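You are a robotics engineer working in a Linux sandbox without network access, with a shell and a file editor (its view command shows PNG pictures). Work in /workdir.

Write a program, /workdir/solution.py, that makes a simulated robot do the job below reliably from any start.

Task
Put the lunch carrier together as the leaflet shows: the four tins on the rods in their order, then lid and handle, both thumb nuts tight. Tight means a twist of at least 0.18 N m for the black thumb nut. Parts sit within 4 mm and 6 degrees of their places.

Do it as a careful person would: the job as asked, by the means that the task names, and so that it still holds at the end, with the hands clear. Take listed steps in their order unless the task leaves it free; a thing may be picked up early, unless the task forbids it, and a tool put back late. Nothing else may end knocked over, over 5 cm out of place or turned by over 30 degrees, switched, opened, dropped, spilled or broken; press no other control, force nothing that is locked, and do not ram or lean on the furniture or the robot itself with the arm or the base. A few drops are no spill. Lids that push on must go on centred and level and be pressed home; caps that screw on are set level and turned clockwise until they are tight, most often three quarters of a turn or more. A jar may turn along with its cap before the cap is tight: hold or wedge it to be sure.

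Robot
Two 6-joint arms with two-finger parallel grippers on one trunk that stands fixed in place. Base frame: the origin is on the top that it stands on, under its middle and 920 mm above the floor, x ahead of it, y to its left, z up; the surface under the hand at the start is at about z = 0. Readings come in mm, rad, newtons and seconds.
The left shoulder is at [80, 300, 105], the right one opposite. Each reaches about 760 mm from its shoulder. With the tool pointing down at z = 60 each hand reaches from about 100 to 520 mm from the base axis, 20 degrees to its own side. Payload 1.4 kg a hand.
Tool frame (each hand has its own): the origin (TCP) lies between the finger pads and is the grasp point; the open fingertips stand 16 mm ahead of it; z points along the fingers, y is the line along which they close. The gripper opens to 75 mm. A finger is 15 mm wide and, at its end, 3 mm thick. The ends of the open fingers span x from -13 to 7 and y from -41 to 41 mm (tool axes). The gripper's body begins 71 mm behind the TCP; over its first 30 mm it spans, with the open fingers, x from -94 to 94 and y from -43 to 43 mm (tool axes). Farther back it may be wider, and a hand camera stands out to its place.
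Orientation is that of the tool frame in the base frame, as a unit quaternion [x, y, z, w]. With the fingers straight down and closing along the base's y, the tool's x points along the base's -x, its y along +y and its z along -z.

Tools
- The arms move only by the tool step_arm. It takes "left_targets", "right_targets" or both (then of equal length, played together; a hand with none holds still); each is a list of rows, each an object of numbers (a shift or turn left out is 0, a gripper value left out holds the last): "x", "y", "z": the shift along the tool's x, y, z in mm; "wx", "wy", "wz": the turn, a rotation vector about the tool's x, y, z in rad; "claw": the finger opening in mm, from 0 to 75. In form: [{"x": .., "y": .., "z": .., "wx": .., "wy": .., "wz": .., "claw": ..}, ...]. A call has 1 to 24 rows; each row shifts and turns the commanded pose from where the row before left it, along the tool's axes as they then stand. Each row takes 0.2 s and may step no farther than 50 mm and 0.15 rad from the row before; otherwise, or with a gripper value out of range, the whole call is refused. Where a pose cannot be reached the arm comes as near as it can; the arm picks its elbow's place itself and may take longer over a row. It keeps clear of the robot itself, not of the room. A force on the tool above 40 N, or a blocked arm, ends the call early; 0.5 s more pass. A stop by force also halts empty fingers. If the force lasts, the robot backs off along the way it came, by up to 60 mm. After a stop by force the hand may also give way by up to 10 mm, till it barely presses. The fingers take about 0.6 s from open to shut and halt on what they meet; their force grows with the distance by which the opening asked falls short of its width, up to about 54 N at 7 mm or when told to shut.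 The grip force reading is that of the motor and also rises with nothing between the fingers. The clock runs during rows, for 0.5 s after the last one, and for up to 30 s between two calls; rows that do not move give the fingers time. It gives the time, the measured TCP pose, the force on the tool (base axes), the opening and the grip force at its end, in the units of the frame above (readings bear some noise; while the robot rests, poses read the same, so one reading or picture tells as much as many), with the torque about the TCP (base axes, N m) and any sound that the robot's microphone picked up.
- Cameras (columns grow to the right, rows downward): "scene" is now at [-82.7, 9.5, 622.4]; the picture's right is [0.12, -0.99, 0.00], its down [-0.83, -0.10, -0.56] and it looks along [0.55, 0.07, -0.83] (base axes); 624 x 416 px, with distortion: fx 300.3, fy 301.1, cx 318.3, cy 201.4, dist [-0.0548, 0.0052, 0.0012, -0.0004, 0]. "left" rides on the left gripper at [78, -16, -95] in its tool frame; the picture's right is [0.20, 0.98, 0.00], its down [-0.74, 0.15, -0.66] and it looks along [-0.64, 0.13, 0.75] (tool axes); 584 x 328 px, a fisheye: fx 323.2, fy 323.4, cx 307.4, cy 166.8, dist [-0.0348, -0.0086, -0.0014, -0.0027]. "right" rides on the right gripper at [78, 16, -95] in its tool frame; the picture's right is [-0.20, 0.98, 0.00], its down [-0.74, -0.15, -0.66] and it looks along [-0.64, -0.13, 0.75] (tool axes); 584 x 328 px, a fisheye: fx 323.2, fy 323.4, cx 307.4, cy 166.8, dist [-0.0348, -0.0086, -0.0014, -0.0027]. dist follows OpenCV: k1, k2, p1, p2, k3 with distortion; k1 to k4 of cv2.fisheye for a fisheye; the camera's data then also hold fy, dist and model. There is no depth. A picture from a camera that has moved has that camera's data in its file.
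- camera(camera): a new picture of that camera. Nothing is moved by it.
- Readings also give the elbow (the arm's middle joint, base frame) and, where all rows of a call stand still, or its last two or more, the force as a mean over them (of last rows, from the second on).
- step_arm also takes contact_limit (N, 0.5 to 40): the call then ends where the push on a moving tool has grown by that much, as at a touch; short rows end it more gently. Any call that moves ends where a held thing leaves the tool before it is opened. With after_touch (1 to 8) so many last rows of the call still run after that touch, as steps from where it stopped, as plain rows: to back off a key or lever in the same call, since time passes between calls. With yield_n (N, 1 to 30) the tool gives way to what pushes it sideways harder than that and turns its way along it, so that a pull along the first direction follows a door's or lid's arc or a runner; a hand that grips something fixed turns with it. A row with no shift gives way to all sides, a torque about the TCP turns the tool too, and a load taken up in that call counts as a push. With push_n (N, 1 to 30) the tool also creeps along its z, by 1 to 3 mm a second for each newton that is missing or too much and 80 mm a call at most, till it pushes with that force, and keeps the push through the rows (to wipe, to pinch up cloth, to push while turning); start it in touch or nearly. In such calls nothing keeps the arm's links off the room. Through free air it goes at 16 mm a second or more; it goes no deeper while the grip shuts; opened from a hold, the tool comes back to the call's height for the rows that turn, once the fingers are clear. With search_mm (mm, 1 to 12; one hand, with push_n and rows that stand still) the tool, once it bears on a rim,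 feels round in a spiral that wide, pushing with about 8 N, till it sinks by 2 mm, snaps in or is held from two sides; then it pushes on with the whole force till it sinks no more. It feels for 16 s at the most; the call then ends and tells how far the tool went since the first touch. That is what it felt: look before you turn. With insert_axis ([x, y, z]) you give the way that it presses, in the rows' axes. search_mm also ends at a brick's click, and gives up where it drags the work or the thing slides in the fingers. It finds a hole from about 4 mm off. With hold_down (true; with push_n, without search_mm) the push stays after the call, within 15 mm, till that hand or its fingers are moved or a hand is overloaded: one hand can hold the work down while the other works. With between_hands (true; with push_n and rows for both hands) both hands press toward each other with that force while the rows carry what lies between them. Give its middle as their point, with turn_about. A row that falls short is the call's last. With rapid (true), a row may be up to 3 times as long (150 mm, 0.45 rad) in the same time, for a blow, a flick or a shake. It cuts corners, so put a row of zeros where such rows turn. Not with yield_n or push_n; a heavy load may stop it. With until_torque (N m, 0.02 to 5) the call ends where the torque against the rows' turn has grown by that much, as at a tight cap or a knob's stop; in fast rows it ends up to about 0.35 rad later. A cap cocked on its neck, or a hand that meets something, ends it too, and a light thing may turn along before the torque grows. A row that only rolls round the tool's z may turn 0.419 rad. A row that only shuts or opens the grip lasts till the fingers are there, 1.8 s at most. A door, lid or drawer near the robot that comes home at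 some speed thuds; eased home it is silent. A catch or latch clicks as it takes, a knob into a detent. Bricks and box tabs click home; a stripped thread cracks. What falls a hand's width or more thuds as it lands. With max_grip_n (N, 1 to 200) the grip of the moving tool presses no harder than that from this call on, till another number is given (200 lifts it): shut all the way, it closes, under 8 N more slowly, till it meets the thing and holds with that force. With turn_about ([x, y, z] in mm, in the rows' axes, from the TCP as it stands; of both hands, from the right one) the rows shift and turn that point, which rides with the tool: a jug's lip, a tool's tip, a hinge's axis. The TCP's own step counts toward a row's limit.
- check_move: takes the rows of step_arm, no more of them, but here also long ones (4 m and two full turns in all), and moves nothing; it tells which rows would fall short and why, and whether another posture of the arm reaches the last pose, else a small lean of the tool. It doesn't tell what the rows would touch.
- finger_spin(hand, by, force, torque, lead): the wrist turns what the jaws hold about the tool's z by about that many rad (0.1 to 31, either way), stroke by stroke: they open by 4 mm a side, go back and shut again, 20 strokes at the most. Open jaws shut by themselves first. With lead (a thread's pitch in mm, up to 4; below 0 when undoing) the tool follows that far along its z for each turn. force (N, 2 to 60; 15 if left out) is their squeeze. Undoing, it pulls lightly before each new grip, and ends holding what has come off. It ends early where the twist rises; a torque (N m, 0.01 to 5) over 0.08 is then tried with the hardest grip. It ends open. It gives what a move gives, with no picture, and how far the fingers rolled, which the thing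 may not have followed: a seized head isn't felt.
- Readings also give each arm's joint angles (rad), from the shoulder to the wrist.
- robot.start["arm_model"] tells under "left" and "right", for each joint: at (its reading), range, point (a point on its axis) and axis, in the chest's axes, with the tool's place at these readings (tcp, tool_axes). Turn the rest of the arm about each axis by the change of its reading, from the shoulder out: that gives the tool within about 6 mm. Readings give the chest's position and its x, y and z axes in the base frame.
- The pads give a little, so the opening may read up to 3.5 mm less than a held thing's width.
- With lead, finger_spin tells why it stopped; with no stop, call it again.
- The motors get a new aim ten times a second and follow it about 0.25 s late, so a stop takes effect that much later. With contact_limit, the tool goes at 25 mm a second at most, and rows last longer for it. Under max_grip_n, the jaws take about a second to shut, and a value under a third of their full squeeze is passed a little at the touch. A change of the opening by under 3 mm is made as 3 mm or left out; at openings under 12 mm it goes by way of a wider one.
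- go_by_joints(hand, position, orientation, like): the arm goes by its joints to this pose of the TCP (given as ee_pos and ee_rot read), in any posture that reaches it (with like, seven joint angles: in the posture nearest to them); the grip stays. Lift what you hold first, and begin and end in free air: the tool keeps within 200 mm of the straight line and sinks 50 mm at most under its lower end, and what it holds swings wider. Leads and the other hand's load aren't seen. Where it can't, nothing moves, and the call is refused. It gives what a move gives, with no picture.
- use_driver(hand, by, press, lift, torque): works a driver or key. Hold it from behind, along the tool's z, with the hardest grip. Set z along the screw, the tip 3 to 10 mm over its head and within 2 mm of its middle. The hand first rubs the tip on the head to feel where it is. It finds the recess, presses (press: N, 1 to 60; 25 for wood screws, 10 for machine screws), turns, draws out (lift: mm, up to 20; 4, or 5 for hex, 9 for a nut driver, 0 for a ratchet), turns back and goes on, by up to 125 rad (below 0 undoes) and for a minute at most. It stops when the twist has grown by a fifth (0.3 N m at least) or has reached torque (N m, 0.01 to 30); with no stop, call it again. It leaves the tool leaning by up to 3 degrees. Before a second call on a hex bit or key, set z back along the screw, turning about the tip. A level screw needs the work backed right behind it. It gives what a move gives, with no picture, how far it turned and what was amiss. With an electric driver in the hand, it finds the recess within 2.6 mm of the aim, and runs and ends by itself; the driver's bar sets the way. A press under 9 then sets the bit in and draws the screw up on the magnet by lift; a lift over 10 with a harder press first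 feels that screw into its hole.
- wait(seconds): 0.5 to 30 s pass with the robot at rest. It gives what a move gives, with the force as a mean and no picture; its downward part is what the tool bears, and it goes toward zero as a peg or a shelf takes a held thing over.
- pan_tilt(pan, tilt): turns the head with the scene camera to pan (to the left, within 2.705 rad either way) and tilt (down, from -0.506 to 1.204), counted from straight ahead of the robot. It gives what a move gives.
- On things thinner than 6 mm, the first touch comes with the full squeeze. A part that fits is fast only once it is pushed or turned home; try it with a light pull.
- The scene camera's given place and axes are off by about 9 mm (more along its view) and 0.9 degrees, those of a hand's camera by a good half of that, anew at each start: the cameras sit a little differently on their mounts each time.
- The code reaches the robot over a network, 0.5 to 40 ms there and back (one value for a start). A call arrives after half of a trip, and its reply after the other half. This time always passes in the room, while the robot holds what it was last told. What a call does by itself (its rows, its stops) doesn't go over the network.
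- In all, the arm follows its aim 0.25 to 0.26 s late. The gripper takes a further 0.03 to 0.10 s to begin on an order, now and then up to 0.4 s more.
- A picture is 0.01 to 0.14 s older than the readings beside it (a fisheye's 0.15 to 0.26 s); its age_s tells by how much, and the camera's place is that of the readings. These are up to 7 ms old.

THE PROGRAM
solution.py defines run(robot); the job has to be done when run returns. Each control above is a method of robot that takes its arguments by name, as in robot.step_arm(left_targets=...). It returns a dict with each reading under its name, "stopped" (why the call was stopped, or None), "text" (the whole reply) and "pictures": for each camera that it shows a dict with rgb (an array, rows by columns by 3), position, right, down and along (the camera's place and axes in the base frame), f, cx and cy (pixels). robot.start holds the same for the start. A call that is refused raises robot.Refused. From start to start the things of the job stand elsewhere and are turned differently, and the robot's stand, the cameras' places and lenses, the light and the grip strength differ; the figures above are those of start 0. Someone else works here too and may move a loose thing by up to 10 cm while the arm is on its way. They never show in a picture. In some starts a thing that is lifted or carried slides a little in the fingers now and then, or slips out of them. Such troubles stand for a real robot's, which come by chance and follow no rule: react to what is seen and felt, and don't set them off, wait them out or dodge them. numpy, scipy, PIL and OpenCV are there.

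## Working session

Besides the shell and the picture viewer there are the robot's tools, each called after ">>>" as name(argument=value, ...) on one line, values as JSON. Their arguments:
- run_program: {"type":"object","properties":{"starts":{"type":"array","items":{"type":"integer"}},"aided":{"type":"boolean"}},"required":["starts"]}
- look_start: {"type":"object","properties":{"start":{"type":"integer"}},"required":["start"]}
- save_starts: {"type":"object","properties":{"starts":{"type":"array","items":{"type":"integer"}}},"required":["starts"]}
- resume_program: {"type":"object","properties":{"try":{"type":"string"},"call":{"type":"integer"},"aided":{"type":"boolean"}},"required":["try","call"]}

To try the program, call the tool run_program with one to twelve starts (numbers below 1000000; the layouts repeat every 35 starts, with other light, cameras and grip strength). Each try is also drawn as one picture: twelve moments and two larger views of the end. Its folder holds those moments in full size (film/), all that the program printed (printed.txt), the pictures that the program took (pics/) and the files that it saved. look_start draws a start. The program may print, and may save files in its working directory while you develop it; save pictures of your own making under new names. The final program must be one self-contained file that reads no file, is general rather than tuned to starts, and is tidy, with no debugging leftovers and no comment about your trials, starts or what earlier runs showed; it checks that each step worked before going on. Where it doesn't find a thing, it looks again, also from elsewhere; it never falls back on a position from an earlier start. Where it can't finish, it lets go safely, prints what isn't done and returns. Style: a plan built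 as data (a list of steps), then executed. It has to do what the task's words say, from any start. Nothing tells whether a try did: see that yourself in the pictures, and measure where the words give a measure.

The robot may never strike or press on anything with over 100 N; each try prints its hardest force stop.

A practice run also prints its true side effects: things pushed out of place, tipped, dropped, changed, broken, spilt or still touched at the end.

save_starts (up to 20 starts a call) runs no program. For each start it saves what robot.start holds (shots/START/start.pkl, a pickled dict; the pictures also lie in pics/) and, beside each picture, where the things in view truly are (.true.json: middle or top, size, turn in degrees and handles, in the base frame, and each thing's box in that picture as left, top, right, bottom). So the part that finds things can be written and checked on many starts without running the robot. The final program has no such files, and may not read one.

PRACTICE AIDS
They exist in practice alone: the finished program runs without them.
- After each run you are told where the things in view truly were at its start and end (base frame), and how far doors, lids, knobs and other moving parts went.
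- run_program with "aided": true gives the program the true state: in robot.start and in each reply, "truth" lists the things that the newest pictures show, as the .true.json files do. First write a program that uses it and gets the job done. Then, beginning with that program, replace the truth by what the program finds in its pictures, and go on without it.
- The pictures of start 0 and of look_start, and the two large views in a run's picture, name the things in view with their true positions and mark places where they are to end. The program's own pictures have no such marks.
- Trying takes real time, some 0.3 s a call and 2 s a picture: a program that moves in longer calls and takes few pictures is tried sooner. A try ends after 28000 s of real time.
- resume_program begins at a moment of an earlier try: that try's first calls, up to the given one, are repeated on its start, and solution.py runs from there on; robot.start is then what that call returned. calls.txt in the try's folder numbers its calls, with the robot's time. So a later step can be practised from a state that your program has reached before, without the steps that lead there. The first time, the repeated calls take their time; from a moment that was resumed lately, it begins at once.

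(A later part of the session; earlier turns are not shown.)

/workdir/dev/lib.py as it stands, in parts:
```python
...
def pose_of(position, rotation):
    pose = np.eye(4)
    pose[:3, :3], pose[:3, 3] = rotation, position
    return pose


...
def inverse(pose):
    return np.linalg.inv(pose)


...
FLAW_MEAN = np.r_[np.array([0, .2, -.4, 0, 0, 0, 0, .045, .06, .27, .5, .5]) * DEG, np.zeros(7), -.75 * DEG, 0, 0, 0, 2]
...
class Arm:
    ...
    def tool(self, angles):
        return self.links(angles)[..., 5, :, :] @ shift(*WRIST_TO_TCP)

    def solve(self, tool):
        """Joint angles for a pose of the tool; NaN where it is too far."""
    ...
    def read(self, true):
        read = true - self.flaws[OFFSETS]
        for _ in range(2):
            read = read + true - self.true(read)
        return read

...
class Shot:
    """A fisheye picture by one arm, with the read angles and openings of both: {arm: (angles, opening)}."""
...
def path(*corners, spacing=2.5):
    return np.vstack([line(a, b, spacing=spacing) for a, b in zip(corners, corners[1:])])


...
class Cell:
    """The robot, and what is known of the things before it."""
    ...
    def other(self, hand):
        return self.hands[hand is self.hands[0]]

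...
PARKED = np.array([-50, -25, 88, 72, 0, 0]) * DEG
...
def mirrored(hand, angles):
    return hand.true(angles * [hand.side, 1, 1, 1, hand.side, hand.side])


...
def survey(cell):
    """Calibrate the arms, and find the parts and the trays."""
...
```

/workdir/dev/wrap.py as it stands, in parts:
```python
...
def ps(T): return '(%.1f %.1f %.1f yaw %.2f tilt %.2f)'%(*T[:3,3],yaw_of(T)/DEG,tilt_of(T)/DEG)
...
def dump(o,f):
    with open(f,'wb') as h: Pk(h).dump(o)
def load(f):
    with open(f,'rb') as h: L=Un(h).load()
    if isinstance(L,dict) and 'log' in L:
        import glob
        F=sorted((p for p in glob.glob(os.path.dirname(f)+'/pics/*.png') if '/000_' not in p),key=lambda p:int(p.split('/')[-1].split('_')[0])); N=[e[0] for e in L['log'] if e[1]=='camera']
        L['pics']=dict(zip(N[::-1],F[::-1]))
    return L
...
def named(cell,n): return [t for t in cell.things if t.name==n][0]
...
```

View /workdir/runs/029_start113/film.png

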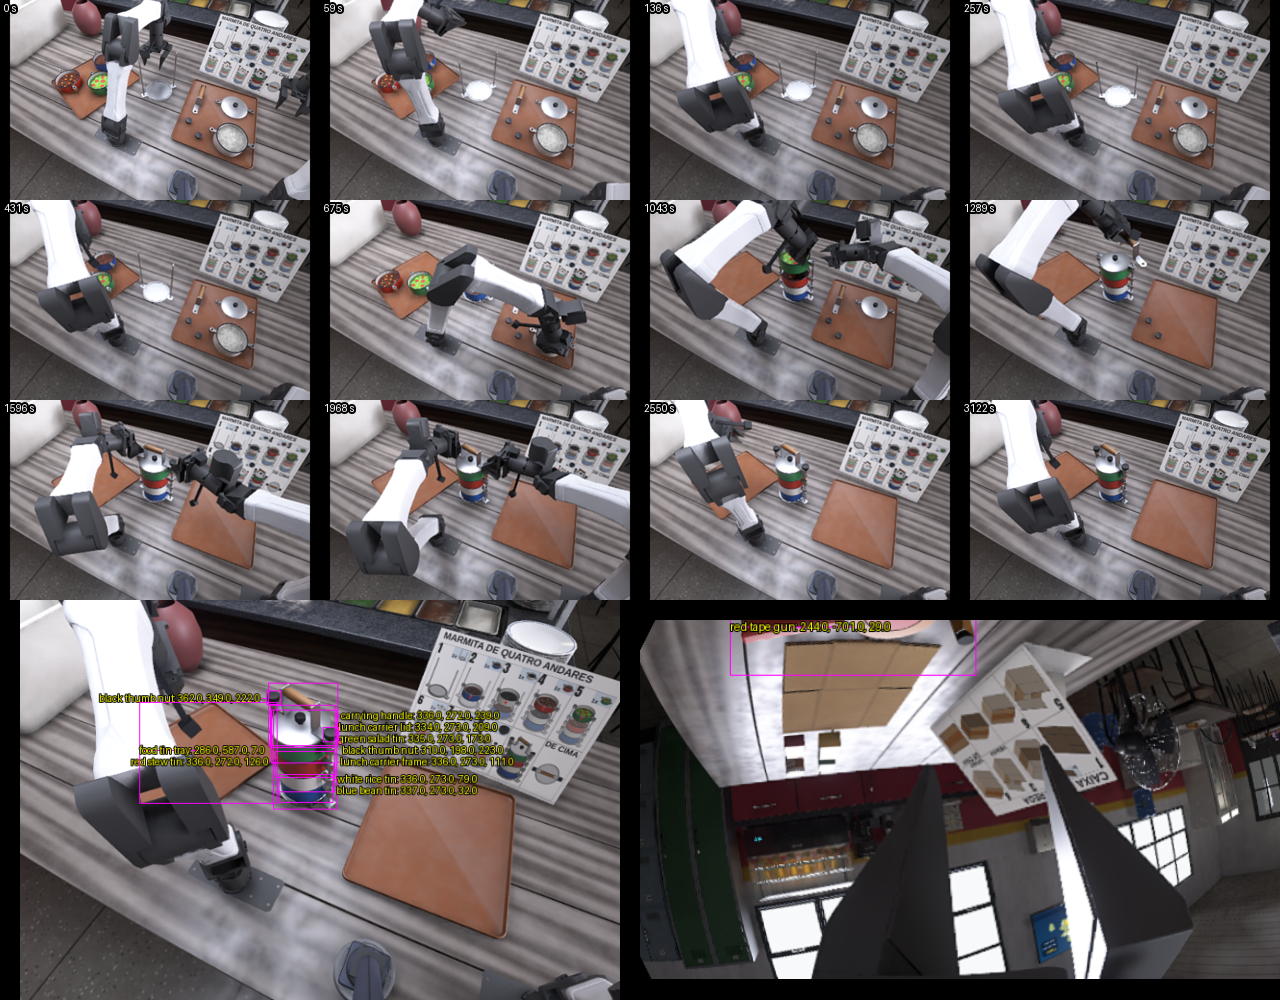

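View /workdir/runs/029_start125/film.png

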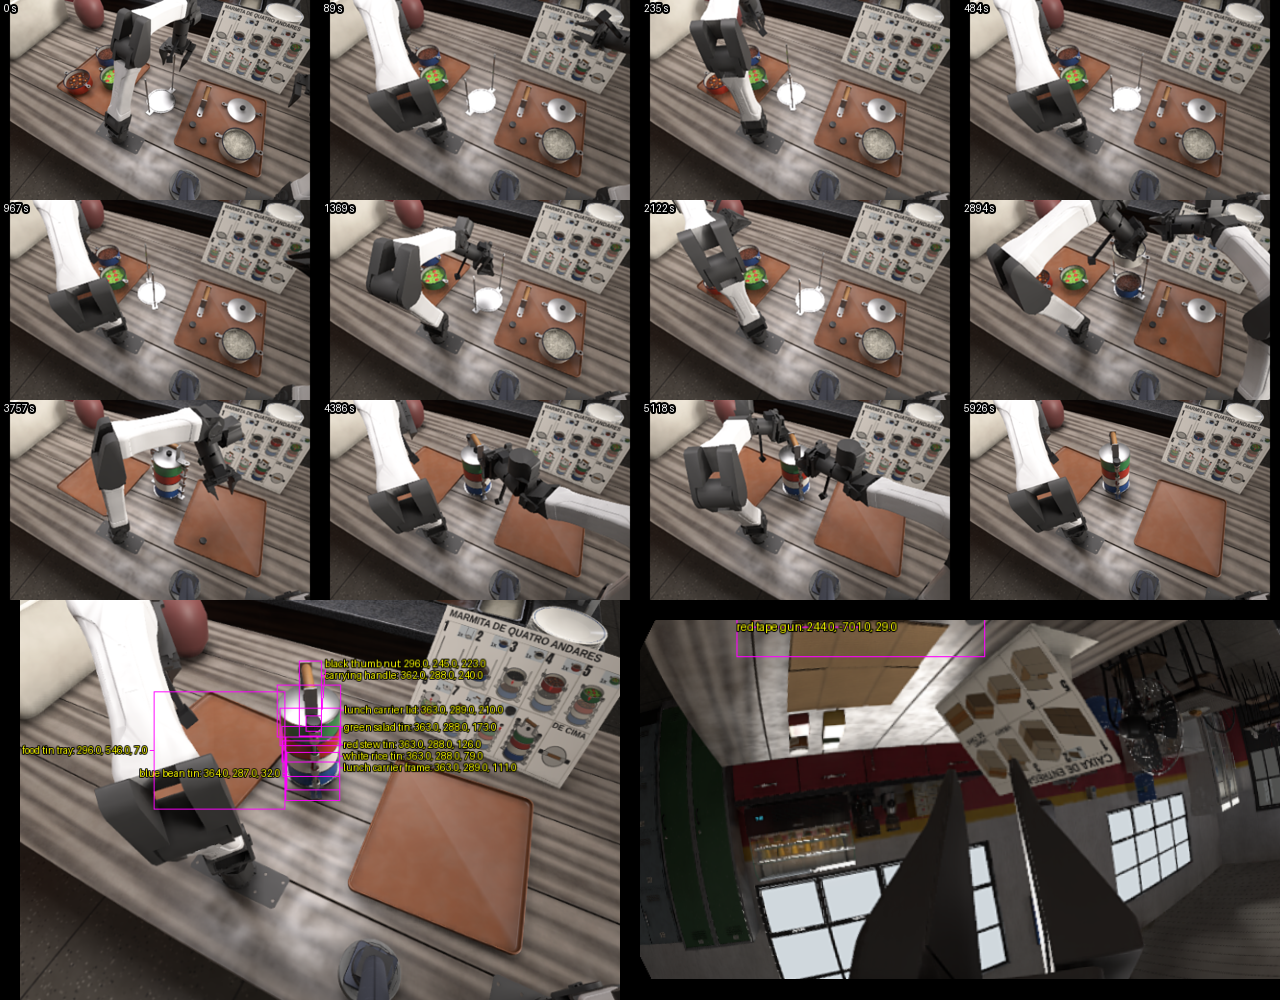

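```bash
cd /workdir; export OMP_NUM_THREADS=1; cat > dev/un.py <<'E'
# shots of an unaided run, rebuilt from its pictures
from wrap import *
import glob,re
from PIL import Image
def piclist(run):
    F=[(int(os.path.basename(f).split('_')[0]),os.path.basename(f).split('_')[1][:-4],f) for f in glob.glob('/workdir/runs/%s/pics/*.png'%run)]
    return sorted(x for x in F if x[0]>0 and x[1]!='scene')
def rebuild(run):
    start=pickle.load(open('/workdir/shots/0/start.pkl','rb'))
    class D: pass
    D.start=start; cell=Cell(D); H={h.name:h for h in cell.hands}; out=[]
    for h in cell.hands: h.flaws=np.zeros(24)
    for n,cam,f in piclist(run):
        j=json.load(open(f[:-3]+'json')); h=H[cam]
        P=pose_of(j['position'],Rotation.from_matrix(np.transpose([j['right'],j['down'],j['along']])).as_matrix())
        out.append((n,h,h.solve(P@inverse(h.mount)),j,f))
    for h in cell.hands: h.flaws=FLAW_MEAN.copy()
    return cell,out
def shot(cell,e,opening=20):
    n,h,q,j,f=e; o=cell.other(h)
    s=Shot(h,{h:(q,opening),o:(o.read(mirrored(o,PARKED)),20)},dict(j,rgb=np.array(Image.open(f).convert('RGB')))); s.number=n; return s
def calibrated(run):
    ck='/tmp/cal_%s.pkl'%run; cell,E=rebuild(run)
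    if os.path.exists(ck):
        fl,cell.things=load(ck)
        for h,f in zip(cell.hands,fl): h.flaws=f
    else:
        k=[i for i,e in enumerate(E) if e[1].name=='right'][0]; k=[i for i,e in enumerate(E) if i>k and (e[1].name=='left' or i>=k+14)][0]
        lib.rise=lambda c:None; lib.survey_shots=lambda c,s:[shot(cell,e) for e in E[:k]]
        survey(cell); dump(([h.flaws for h in cell.hands],cell.things),ck)
    cell.frame=cell.named('frame'); return cell,E
def groups(E):
    return ' '.join('%d%s%s'%(n,h.name[0],'' if h.tool(q)[2,3]>275 else '*') for n,h,q,j,f in E)
E
cat > dev/t60.py <<'E'
from un import *
cell,E=calibrated(sys.argv[1])
for t in cell.things: print(t.name,ps(t.pose))
print(groups([e for e in E if e[0]>int(sys.argv[2])]))
E
python3 dev/t60.py 029_start113 1150
```

```text
blue tin (394.3 614.5 4.4 yaw 71.57 tilt 0.00)
white tin (218.2 -119.6 4.4 yaw 88.58 tilt 0.00)
red tin (190.2 687.6 4.3 yaw 67.90 tilt 0.00)
green tin (248.3 528.5 4.5 yaw 70.02 tilt 0.00)
lid (398.3 -115.5 3.7 yaw 94.29 tilt 0.00)
frame (345.8 251.6 0.9 yaw 136.19 tilt 0.00)
handle (379.1 49.6 3.9 yaw 1.37 tilt 0.00)
first nut (190.3 0.5 4.0 yaw -0.00 tilt 0.00)
second nut (239.0 59.5 3.9 yaw -0.00 tilt 0.00)
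tray (316.6 -56.2 -0.7 yaw 91.37 tilt 0.00)
tray (270.4 590.0 -0.8 yaw 70.23 tilt 0.00)
1157l* 1158r* 1166l* 1167r* 1175l* 1176r* 1184l* 1185r* 1193l* 1194r* 1202l* 1203r* 1211l* 1212r* 1230l* 1235l* 1241l 1243l 1245l 1247l 1249l 1251l 1253l 1256l 1258l 1261l 1263l 1265l 1267l 1269l 1272r 1274r 1276r 1279r 1281r 1283r 1285r 1288r 1290r 1293r 1295r 1297r 1299r 1301r 1304l* 1309l 1311l 1313l 1315l 1317l 1319l 1321l 1324l 1327l 1330l 1332l 1334l 1336l 1339l 1342r 1344r 1346r 1348r 1350r 1352r 1354r 1357r 1359r 1362r 1364r 1366r 1368r 1370r 1373l* 1378l 1380l 1382l 1384l 1386l 1388l 1390l 1393l 1396l* 1400l 1402l 1404l 1406l 1408l 1411r 1413r 1415r 1417r 1419r 1421r 1423r 1426r 1428r 1431r 1433r 1435r 1437r 1439r 1442l* 1447l 1449l 1451l 1453l 1455l 1457l 1459l 1462l 1466l 1469l 1471l 1473l 1475l 1477l 1480r 1482r 1484r 1486r 1488r 1490r 1492r 1495r 1497r 1500r 1502r 1504r 1506r 1508r 1511l* 1516l 1518l 1520l 1522l 1524l 1526l 1528l 1531l 1533l* 1537l 1539l 1541l 1543l 1545l 1548r 1550r 1552r 1554r 1556r 1558r 1560r 1563r 1565r 1568r 1570r 1572r 1574r 1576r 1579l* 1583l* 1589r* 1592r* 1596l* 1597r*
```

```bash
cd /workdir; ls; wc -l src/*; cat src/90_nuts.py
```

```text
bak
dev
pics
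runs
shots
solution.py
src
start0
   109 src/10_geom.py
   114 src/20_arm.py
   142 src/30_shot.py
   126 src/40_shapes.py
   188 src/50_fit.py
   178 src/60_find.py
   159 src/70_room.py
   192 src/80_cell.py
   189 src/82_look.py
   115 src/85_grips.py
   299 src/88_skills.py
   230 src/90_nuts.py
    83 src/95_plan.py
  2124 total


# ---------------------------------------------------------------- the thumb nuts

PITCH, THREAD_START, NUT_SEAT = 1., ROD_TOP - 3, SEAT_HEIGHTS["handle"] + 6
TIGHT, STILL_TIGHT, TOO_HARD = 0.3, 0.22, 0.5    # N m over what a hand reads while its nut runs free
LEFT, RIGHT = -1, 1


def nut_on(cell, side):
    """The nut that is on this rod, if any."""
    place = on_rod(cell.frame.pose, side, THREAD_START)
    return next((part for part in cell.seats if part.shape is NUT and norm((part.pose - place)[:2, 3]) < ROD_X), None)


def note_nut_on_rod(cell, nut):
    side = min((LEFT, RIGHT), key=lambda side: norm((on_rod(cell.frame.pose, side, 0) - nut.pose)[:2, 3]))
    nut.pose = on_rod(cell.frame.pose, side, THREAD_START)
    cell.seats[nut] = inverse(cell.frame.pose) @ nut.pose


def stays_down(cell, hand, pull):
    """Lift the held thing by so many mm; if it doesn't follow, take the pull back and return True."""
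    start = hand.where()
    cell.slide(hand, shift(z=pull) @ start, 3, still=2)
    check_hold(hand)
    if (hand.where() - start)[2, 3] > 0.46 * (hand.meant() - start)[2, 3] or (hand.meant() - start)[2, 3] < pull / 2:
        return False
    cell.slide(hand, shift(z=-1.5) @ hand.where(), GENTLE)
    return True


def catch_thread(cell, hand, side, places, first, width, aside):
    """One try at setting the held nut on its rod, so many mm aside, and turning it into the thread."""
    def at(gap, azimuth=first):
        return shift(*aside) @ on_rod(cell.frame.pose, side, ROD_TOP, azimuth) @ shift(z=gap) @ hand.grip

    cell.settle(hand, at(7), 1.2)
    gauge(cell, hand, places)
    cell.settle(hand, at(3.5), 0.8, rounds=12)
    cell.ease_down(hand, at(-5.5), 2.7)
    cell.drive({hand: hand.solve(at(np.linspace(-5.5, -6.5, 12), first - np.linspace(0, width, 12)))}, 13, still=2)
    check_hold(hand)
    if stays_down(cell, hand, 8) or stays_down(cell, hand, 9):
        return True
    cell.drive({hand: hand.solve(at(12, first - np.linspace(width, 0, 12)))}, LADEN)
    return False


def start_nut(cell, side):
    """Start a nut on the left or right rod."""
    if nut_on(cell, side):
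        return
    grips, place, goal_costs = GRIPS[NUT].poses, on_rod(cell.frame.pose, side, THREAD_START), {}
    nut = max((thing for thing in cell.things if thing.shape is NUT and thing not in cell.seats),
              key=lambda thing: thing.pose[1, 3])
    for hand in cell.hands:
        costs = grip_cost(cell, hand, nut, place @ turn(Z, AZIMUTHS), grips[:len(KNOB_TILTS)], 18)
        by_width = np.maximum.accumulate([np.roll(costs, k, 0) for k in range(10)]).min(1)[[2, 3, 4, 5, 9]]
        goal_costs[hand] = np.resize(np.minimum(by_width, by_width[0] + 1200).mean(0), len(grips))
    hand = fetch(cell, nut, goal_costs)
    hand.grip = turn(Z, -math.atan2(hand.grip[1, 2], hand.grip[0, 2])) @ hand.grip
    costs = grip_cost(cell, hand, nut, place @ turn(Z, AZIMUTHS), hand.grip[None], 18)[:, 0]
    first, width = widest_window(costs < costs.min() + 500)
    if width < 9 * DEG:
        raise Trouble("no room to turn the %s" % nut.name)
    first, width = first - max(0, width - 45 * DEG) / 2, min(width, 45 * DEG)
    above = on_rod(cell.frame.pose, side, CLEAR_ABOVE + 3, first) @ hand.grip
    cell.travel(hand, hand.solve(above))
    check_hold(hand)
    cell.settle(hand, above, 2.5, rounds=4)
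    places = stations(cell, cell.other(hand), [nut, cell.frame], place[:3, 3] + [0, 0, 9], 3)
    gauge(cell, hand, places)
    asides = [(0, 0)] + [(1.4 * math.cos(2.4 * k), 1.4 * math.sin(2.4 * k)) for k in range(9)]
    if not any(catch_thread(cell, hand, side, places, first, width, aside) for aside in asides):
        raise Trouble("the %s doesn't take the thread" % nut.name)
    note_nut_on_rod(cell, nut)
    let_go(cell, hand, check=False)


class Turner:
    """One hand at the nut on its side, with the lean and the range of azimuths in which it has the longest strokes."""

    def __init__(self, cell, hand, other=None):
        self.cell, self.hand, self.nut = cell, hand, nut_on(cell, hand.side)
        self.place = self.home = shift(*self.nut.pose[:3, 3])    # the nut as this hand has it, now and at first
        self.beyond = 0.                                         # how far beyond its proper place in the fingers it lies
        room = Room(hand, GRIPS[NUT].opening, [thing for thing in cell.things if thing is not self.nut],
                    other_arm=other and other.sweep())
        windows = []
        for tilt in np.arange(45, 86, 10) * DEG:
            heights = on_rod(cell.frame.pose, hand.side, THREAD_START) @ shift(z=[0, -5 * PITCH])
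            fine = np.isfinite(room.cost(heights @ turning_grip(AZIMUTHS, tilt)[:, None], least=3))
            windows.append((*widest_window(fine), tilt))
        self.first, self.width, self.tilt = max(windows, key=lambda window: min(window[1], 110 * DEG) + 0.3 * window[2])

    def grip(self, turned):
        """The tool in the nut's axes, so far clockwise from the beginning of a stroke."""
        return turn(Z, self.first - turned) @ shift(-self.beyond) @ turning_grip(0, self.tilt)

    def sweep(self):
        tools = self.home @ self.grip(np.linspace(0, self.width, 4))
        middles, radii = balls_of(self.hand, self.hand.solve(tools), GRIPS[NUT].opening)
        return middles.reshape(-1, 3), np.tile(radii, 4)

    def narrow(self, width):
        self.first, self.width = self.first - (self.width - width) / 2, width

    def turned(self, tool):
        return wrapped(self.first - math.atan2(tool[1, 2], tool[0, 2]))

    def turns_left(self):
        return (self.cell.seats[self.nut][2, 3] - NUT_SEAT) / PITCH

    def way(self, end, pull):
        """True angles for going on to this turn; the nut is drawn towards its home by up to so many mm."""
        homeward = (self.home - self.place)[:2, 3]
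        middle = shift(*homeward * min(1.5, pull / (norm(homeward) + 1e-6))) @ self.place
        return self.hand.solve(middle @ self.grip(np.linspace(self.turned(self.hand.meant()), end, 12)))

    def approach(self):
        carrier = whole_carrier(self.cell)
        grip = inverse(carrier.pose) @ self.place @ self.grip(self.width / 2)
        approach(self.cell, self.hand, carrier, grip, GRIPS[NUT].opening)
        self.place = self.home = shift(*(carrier.pose @ self.cell.seats[self.nut])[:3, 3])

    def look(self):
        """See where the nut lies between the open fingers."""
        carrier = whole_carrier(self.cell)
        if look_closely(self.cell, self.hand, carrier, []):
            seen = shift(*(carrier.pose @ self.cell.seats[self.nut])[:2, 3], self.place[2, 3])
            self.place = seen if norm(seen - self.place).max() < 8 else self.place
        proper = self.hand.where() @ inverse(turning_grip(0, self.tilt))
        self.beyond = dot((self.place - proper)[:2, 3], unit(proper[:2, 0]))

    def follow(self, turned):
        """The shut fingers have turned the nut by so much: it is where they are, and lower on its rod."""
        tool, lower = self.hand.where(), shift(z=-PITCH * turned / (2 * math.pi))
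        self.place = lower @ shift(*(tool @ inverse(self.grip(self.turned(tool))))[:2, 3], self.place[2, 3])
        self.cell.seats[self.nut] = lower @ self.cell.seats[self.nut]

    def twist(self):
        """How hard the nut resists: the torque about its axis, less what was read while it surely ran free."""
        lever = self.grip(self.turned(self.hand.where()))[:3, 3] / 1000
        self.hand.twists.append((self.hand.torque + np.cross(lever, self.hand.force))[2])
        return self.hand.twists[-1] - np.clip(np.median(self.hand.twists[:10]), 0.08, 0.25)


def go_to_nuts(cell):
    """Bring the open fingers of each hand around its nut, ready for strokes of the same length."""
    cramped, roomy = sorted((Turner(cell, hand) for hand in cell.hands), key=lambda turner: turner.width)
    cramped.narrow(min(cramped.width - 5 * DEG, 100 * DEG))
    turners = [cramped, Turner(cell, roomy.hand, cramped)]
    width = min(turner.width for turner in turners)
    if width < 15 * DEG:
        raise Trouble("no room to turn the nuts")
    for hand in cell.hands:
        park(cell, hand)
    for turner in turners:
        turner.narrow(width)
        turner.approach()
    follow_nuts(cell, turners)
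    return turners


def swing(cell, turners, end, pace, pull=0.):
    stopped = cell.drive({turner.hand: turner.way(end, pull) for turner in turners}, pace, still=2)
    if stopped:
        raise Trouble("turning the nuts: " + stopped)


def follow_nuts(cell, turners):
    """The carrier stands where its nuts are."""
    left, right = (turner.place[:2, 3] for turner in sorted(turners, key=lambda turner: turner.hand.side))
    cell.stand_frame([*(left + right) / 2, cell.frame.pose[2, 3]], math.atan2(*(left - right)[::-1]))


def regrip(cell, turners):
    """With open fingers back to the beginning of a stroke, and shut them on the nuts."""
    if max(norm((turner.place - turner.home)[:2, 3]) for turner in turners) > 13:
        clear_hands(cell)
        turners[:] = go_to_nuts(cell)
    for turner in turners:
        turner.beyond = 0.
    swing(cell, turners, 0, 26)
    for turner in turners:
        turner.hand.learn(0.3)
        turner.look()
    cell.set_claw(cell.hands, 0, max_grip_n=FULL_GRIP)
    low, high = GRIPS[NUT].width
    if not all(low < hand.opening < high for hand in cell.hands):
        raise Trouble("a hand has missed its nut")
    for turner in turners:
        turner.follow(0)


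def stroke(cell, turners, hands, limit, longest=math.pi):
    """Grip both nuts, and turn those in these hands till they resist; returns the hands whose nuts have not."""
    regrip(cell, turners)
    going = {turner: [] for turner in turners if turner.hand in hands}
    starts = [turner.turned(turner.hand.where()) for turner in turners]
    width = min(turners[0].width, longest)
    careful = any(turner.turns_left() < 0.8 or max(turner.hand.twists[-2:], default=0) > 0.3 for turner in going)
    count = max(4, round(width / (10 * DEG))) if careful else math.ceil(width / (55 * DEG))
    for end in np.linspace(0, width, 1 + count)[1:]:
        swing(cell, list(going), end, 10 if careful else 20, 9)
        for turner, twists in list(going.items()):
            twists.append(turner.twist())
            if twists[-1] > TOO_HARD or np.median(([0, 0] + twists)[-3:]) > limit:
                del going[turner]
                ease(cell, turner.hand)
        if not going:
            break
    for turner, start in zip(turners, starts):
        turner.follow(turner.turned(turner.hand.where()) - start)
    follow_nuts(cell, turners)
    cell.set_claw(cell.hands, GRIPS[NUT].opening)
    return [turner.hand for turner in going]


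def tighten_nuts(cell):
    """Run both nuts down side by side till they are tight, and try them again with a fresh grip."""
    turners, loose = go_to_nuts(cell), cell.hands
    for _ in range(4):
        while loose and min(turner.turns_left() for turner in turners) > -3:
            loose = stroke(cell, turners, loose, TIGHT)
        loose = stroke(cell, turners, cell.hands, STILL_TIGHT, 40 * DEG)
        if not loose:
            return
    raise Trouble("the nuts don't get tight")
```

```bash
cd /workdir; cat src/88_skills.py
```

```text
# ---------------------------------------------------------------- taking and leaving things

def look_closely(cell, hand, thing, shots):
    """One more picture of a standing thing; its pose is then as this hand's newest picture has it."""
    shots.append(cell.snap(hand))
    camera, before = shots[-1].pose, thing.pose
    around = cell.things if thing in cell.things else [thing]
    found = best_fit(shots, {thing: np.r_[[0.3 * DEG] * 2, 0.06, 5, 5, 1.5]}, around)
    thing.pose = camera @ inverse(shots[-1].pose) @ thing.pose if found else before
    return found


def check_hold(hand):
    low, high = GRIPS[hand.held.shape].width
    if not low < hand.opening < high:
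        thing, hand.held = hand.held, None
        thing.pose = standing(*thing.pose[:2, 3], TRAY_FLOOR, yaw_of(thing.pose))
        raise Trouble("the fingers don't hold the %s" % thing.name)


def approach(cell, hand, thing, grip, opening):
    """Bring the open fingers around the thing, looking at it on the way."""
    hand.claw, shots = opening, []
    cell.travel(hand, hand.solve(thing.pose @ grip @ shift(z=-STAND_OFF)))
    for back, within in ((STAND_OFF / 2, 2), (0, 1.2)):
        if not look_closely(cell, hand, thing, shots):
            raise Trouble("the %s is not where it was" % thing.name)
        goal = thing.pose @ grip @ shift(z=-back)
        blocked = cell.slide(hand, goal, GENTLE, contact_limit=20) or norm(hand.miss(goal)) > 7 or hand.pressed()
        if not blocked:
            hand.learn(0.7)
            cell.settle(hand, goal, within, rounds=4)
        if blocked or norm(hand.miss(goal)) > 4:
            raise Trouble("the hand met something on its way to the %s" % thing.name)


def take(cell, hand, thing, grip):
    park(cell, cell.other(hand))
    cell.last_grip = hand, thing.pose @ grip
    approach(cell, hand, thing, grip, GRIPS[thing.shape].opening)
    cell.set_claw([hand], 0, max_grip_n=FULL_GRIP)
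    hand.held, hand.grip = thing, inverse(thing.pose) @ hand.where()
    check_hold(hand)
    hand.wanted = hand.now


def over_rods(cell, thing):
    """Whether the thing's holes are about in line with the rods."""
    holes = carry(inverse(cell.frame.pose) @ thing.pose, thing.shape.holes)
    return np.hypot(np.abs(holes[:, 0]) - ROD_X, holes[:, 1]).max() < 25


def lift(cell, hand):
    """Raise the held thing straight up, clear of the rods or of the table; returns whether it came along."""
    thing, start = hand.held, hand.meant()
    threaded = over_rods(cell, thing)
    height = max((CLEAR_ABOVE if threaded else LIFT + TRAY_FLOOR) - thing.pose[2, 3], 1)
    for up in np.linspace(0, height, 2 + int(height // 55))[1:]:
        cell.slide(hand, shift(z=up) @ start, GENTLE if threaded else 8)
        check_hold(hand)
        if hand.miss(hand.meant())[:, 2].min() < -16:
            return False
    hand.learn(0.7)
    return True


def ease(cell, hand):
    """Take the strain off the arm: aim for where it is."""
    hand.held, hand.wanted, hand.heading = None, hand.now, np.zeros(6)
    cell.slide(hand, hand.where(), GENTLE, still=0)


def let_go(cell, hand, check=True):
    """Open the fingers, draw back along them, and see that the thing has stayed."""
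    thing, shots = hand.held, []
    ease(cell, hand)
    cell.set_claw([hand], GRIPS[thing.shape].opening)
    thing.pose, start = levelled(thing.pose), hand.meant()
    for back in (STAND_OFF / 2, STAND_OFF):
        cell.slide(hand, start @ shift(z=-back), 8, still=2)
        hand.learn(0.7)
        stays = not check or look_closely(cell, hand, thing, shots)
    if not stays:
        raise Trouble("the %s is not where it was put" % thing.name)


def set_down(cell, hand, pose):
    """Lower the held thing from just above a pose till it stands, and leave it there."""
    thing = hand.held
    for depth in (2, 6, 10, 14):
        cell.slide(hand, shift(z=-depth) @ pose @ hand.grip, GENTLE)
        check_hold(hand)
        if hand.miss(hand.meant())[:, 2].mean() > 3.5 or hand.pressed():
            break
    if over_rods(cell, thing):
        cell.wiggle(hand)
        check_hold(hand)
    if abs(thing.pose[2, 3] - pose[2, 3]) > 9:
        raise Trouble("the %s doesn't come to stand" % thing.name)
    thing.pose = standing(*thing.pose[:2, 3], pose[2, 3], yaw_of(thing.pose))
    let_go(cell, hand)


def put_aside(cell, hand, place):
    above = shift(z=LIFT) @ place @ hand.grip
    cell.travel(hand, hand.solve(above))
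    check_hold(hand)
    cell.settle(hand, shift(z=10 - LIFT) @ above, 2, rounds=4)
    set_down(cell, hand, place)


def fetch(cell, thing, goal_costs):
    """Get the thing into a hand, in a grip that suits its goal; returns that hand."""
    for detour in (400, 1000, 3000, 9000):
        hand, grip, place = next_move(cell, thing, goal_costs, detour)
        take(cell, hand, thing, grip)
        if not lift(cell, hand):
            raise Trouble("the %s doesn't come up" % thing.name)
        if place is None:
            return hand
        put_aside(cell, hand, place)
    raise Trouble("no grip on the %s that suits its place" % thing.name)


# ---------------------------------------------------------------- the frame

AZIMUTHS = np.arange(-180, 180, 5) * DEG
STRETCHED = 56 * DEG    # with the elbow straighter than this, the joints stick too much for fine work


def widest_window(fine):
    """The highest azimuth and the width of the longest stretch of AZIMUTHS that is fine."""
    edges = np.flatnonzero(np.diff(np.r_[0, fine, 0])).reshape(-1, 2)
    first, end = max(edges, key=lambda pair: pair[1] - pair[0], default=(0, 0))
    return AZIMUTHS[end - 1], (end - 1 - first) * 5 * DEG


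def on_rod(stand, side, height, azimuth=0.):
    """The pose of a nut at this height on the left (-1) or right (1) rod, with the frame at this stand."""
    rod = -side * np.sign(stand[1, 0]) * ROD_X
    return shift(*carry(stand, [[rod, 0, height]])[0]) @ turn(Z, azimuth)


def turning_grip(azimuth, tilt):
    return shift(z=15) @ leaning(azimuth, tilt) @ shift(z=-4)


def nut_room(cell, stand):
    """With the frame at this stand, a measure of how far the nuts can be turned in one go, at their start and later."""
    handle, widths = Thing("handle", HANDLE, stand @ shift(z=SEAT_HEIGHTS["handle"])), []

    def width(hand, side, grip, heights):
        tools = shift(z=heights) @ (on_rod(stand, side, ROD_TOP, AZIMUTHS) @ grip)[:, None]
        bent = np.nan_to_num(hand.solve(tools[:, 0])[:, 2]) > STRETCHED
        return widest_window(bent & np.isfinite(Room(hand, GRIPS[NUT].opening, [handle]).cost(tools, 3)))[1]

    for hand in cell.hands:
        starting = max(width(each, hand.side, knob_grips(13.5)[3], [-8, 18]) for each in cell.hands)
        later = max(width(hand, hand.side, turning_grip(0, tilt * DEG), [-8, -3]) for tilt in (55, 65, 75))
        widths += [2 * starting - 10 * DEG, later - 15 * DEG]
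    return min(*widths, 65 * DEG)


def best_stand(cell):
    """The free pose near the frame's own that leaves the most room for the nuts, and that room."""
    x, y, yaw = combinations(np.arange(322, 367, 22), np.arange(-150, 151, 15) + cell.frame.pose[1, 3],
                             np.array([80, 90, 100]) * DEG)
    stands = standing(x, y, 0, yaw)
    gaps = clearances(cell, cell.frame, stands) * ~over_tray(cell, stands)
    free = np.flatnonzero(gaps >= min(22, gaps.max() - 4))
    rooms = np.array([nut_room(cell, stands[k]) for k in free])
    best = np.argmax(rooms / DEG + 0.2 * gaps[free] - 0.03 * norm((stands[free] - cell.frame.pose)[:, :2, 3]))
    return stands[free[best]], rooms[best]


def dragged(pose, rod, target):
    """The frame's poses while one rod (x in its axes) is led straight to a target, and the other trails."""
    (lead, trail), poses = carry(pose, [[rod, 0, 0], [-rod, 0, 0]])[:, :2], []
    for lead in np.linspace(lead, target, 25):
        along = unit(lead - trail)
        trail = lead - 2 * ROD_X * along
        poses.append(standing(*(lead + trail) / 2, pose[2, 3], math.atan2(*(along * rod)[::-1])))
    return np.array(poses[::4])


def drags(cell, pose, stand, overshoot=False):
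    """The ways to slide the frame from a pose towards the stand: (cost, hand, grip, poses on the way).

    A rod is led to its place there, or, with overshoot, also so far beyond that the other rod trails to it."""
    grips, ends = GRIPS[FRAME].poses, carry(stand, eyelets(0))[:, :2]
    for rod in (ROD_X, -ROD_X):
        own, beyond = grips[grips[:, 0, 3] * rod > 0], 2 * ROD_X * unit(ends - carry(pose, [[-rod, 0, 0]])[0, :2])
        for target in [*ends] + overshoot * [*(ends + beyond)]:
            way = dragged(pose, rod, target)
            bumps = np.maximum(4 - clearances(cell, cell.frame, way[1:]).min(), 0)
            trailing = [Thing("rod", ROD, each @ shift(-rod)) for each in way[::2]]
            costs = np.sqrt([grip_cost(cell, hand, cell.frame, way, own, 1, trailing).max(0) for hand in cell.hands])
            which, grip = np.unravel_index(costs.argmin(), costs.shape)
            if np.isfinite(costs.min()) and norm(way[-1] - way[0]).max() > 8:
                yield costs.min() + 6 * bumps, cell.hands[which], own[grip], way


def cost_to_go(cell, pose, stand, moves):
    """What it costs to get the frame from a pose to the stand; what so many drags leave counts by its distance."""
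    left = min(norm(carry(pose - end, eyelets(0))).sum() for end in (stand, stand @ turn(Z, math.pi)))
    onward = drags(cell, pose, stand) if moves else []
    return min([0.8 * left] + [cost + 15 + cost_to_go(cell, way[-1], stand, moves - 1) for cost, _, _, way in onward])


def set_up_frame(cell):
    """Slide the frame by its rods, one at a time, till the hands will have room to turn both nuts."""
    frame = cell.frame
    if nut_room(cell, frame.pose) > 47 * DEG:
        return
    stand, best_room = best_stand(cell)
    for attempt in range(5):
        if nut_room(cell, frame.pose) > min(best_room - 12 * DEG, 47 * DEG) - 2 * DEG * attempt:
            break
        moves = list(drags(cell, frame.pose, stand, overshoot=True))
        if not moves:
            break
        _, hand, grip, way = min(moves, key=lambda move: move[0] + cost_to_go(cell, move[3][-1], stand, 1))
        take(cell, hand, frame, grip)
        stopped = cell.drive({hand: hand.solve(way @ inverse(way[0]) @ hand.meant())}, 10, still=2)
        if stopped:
            raise Trouble("the frame doesn't slide: " + stopped)
        let_go(cell, hand, check=False)
        look_again(cell)
    if nut_room(cell, frame.pose) < 12 * DEG:
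        raise Trouble("the frame can't be stood so that both rods are in reach")


# ---------------------------------------------------------------- putting parts on the rods

def gauge(cell, hand, places):
    """Find the held part and the rods in the same pictures, by both hands."""
    part, frame = hand.held, cell.frame
    shots = views_from(cell, cell.other(hand), places) + [cell.snap(hand)]
    check_hold(hand)
    before = part.pose, frame.pose
    if not best_fit(shots, {part: np.r_[[3 * DEG] * 3, 4, 4, 4], frame: standing_spread(3, 1)}, cell.things):
        part.pose, frame.pose = before
        raise Trouble("the %s and the rods are not where they should be" % part.name)
    cell.follow_frame()
    hand.grip = inverse(part.pose) @ hand.where()


def slip_over_tips(cell, hand, seat, places):
    """One try at getting the holes over the rods' tips; if it fails the part is back above them."""
    part = hand.held
    depth = min(14., ROD_TOP - part.shape.holes[0, 2] - seat[2, 3] - 3)

    def at(gap):
        return cell.frame.pose @ shift(z=ROD_TOP + gap - part.shape.holes[0, 2] - seat[2, 3]) @ seat @ hand.grip

    cell.settle(hand, at(7), 1.2)
    gauge(cell, hand, places)
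    cell.settle(hand, at(4), 0.9, rounds=14)
    for gap in np.linspace(-3, -depth, 3):
        if cell.ease_down(hand, at(gap), 2) or np.abs(hand.miss(at(gap))).max() > 4:
            break
    else:
        gauge(cell, hand, places)
        if np.abs(hand.miss(at(gap))).max() < 3.5:
            return True
    cell.slide(hand, shift(z=12 - gap) @ hand.meant(), GENTLE)
    gauge(cell, hand, places)
    return False


def put_on_rods(cell, name):
    part, frame, height = cell.named(name), cell.frame, SEAT_HEIGHTS[name]
    if is_seated(cell, part):
        return
    seats, grips, rise = shift(z=height) @ turn(Z, [0, math.pi]), GRIPS[part.shape].poses, CLEAR_ABOVE - height
    costs = {hand: grip_cost(cell, hand, part, frame.pose @ seats, grips, rise).min(0) for hand in cell.hands}
    hand = fetch(cell, part, costs)
    seat = seats[grip_cost(cell, hand, part, frame.pose @ seats, hand.grip[None], rise).argmin()]
    above = frame.pose @ shift(z=rise) @ seat @ hand.grip
    cell.travel(hand, hand.solve(above))
    check_hold(hand)
    cell.settle(hand, above, 2.5, rounds=4)
    places = stations(cell, cell.other(hand), [part, frame], frame.pose[:3, 3] + [0, 0, CLEAR_ABOVE], 3)
    gauge(cell, hand, places)
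    if not any(slip_over_tips(cell, hand, seat, places) for _ in range(4)):
        raise Trouble("the %s doesn't go onto the rods" % name)
    park(cell, cell.other(hand))
    way = part.pose[2, 3] - height - 8
    for up in np.linspace(way, 0, 2 + int(abs(way) // 50))[1:] if way > 0 else []:
        goal = frame.pose @ shift(z=up + 8) @ seat @ hand.grip
        stopped = cell.ease_down(hand, goal, 5, GENTLE)
        check_hold(hand)
        if stopped or hand.miss(goal)[:, 2].max() > 7:
            raise Trouble("the %s sticks on the rods" % name)
    set_down(cell, hand, frame.pose @ seat)
    if not is_seated(cell, part):
        raise Trouble("the %s doesn't sit in its place" % name)
```

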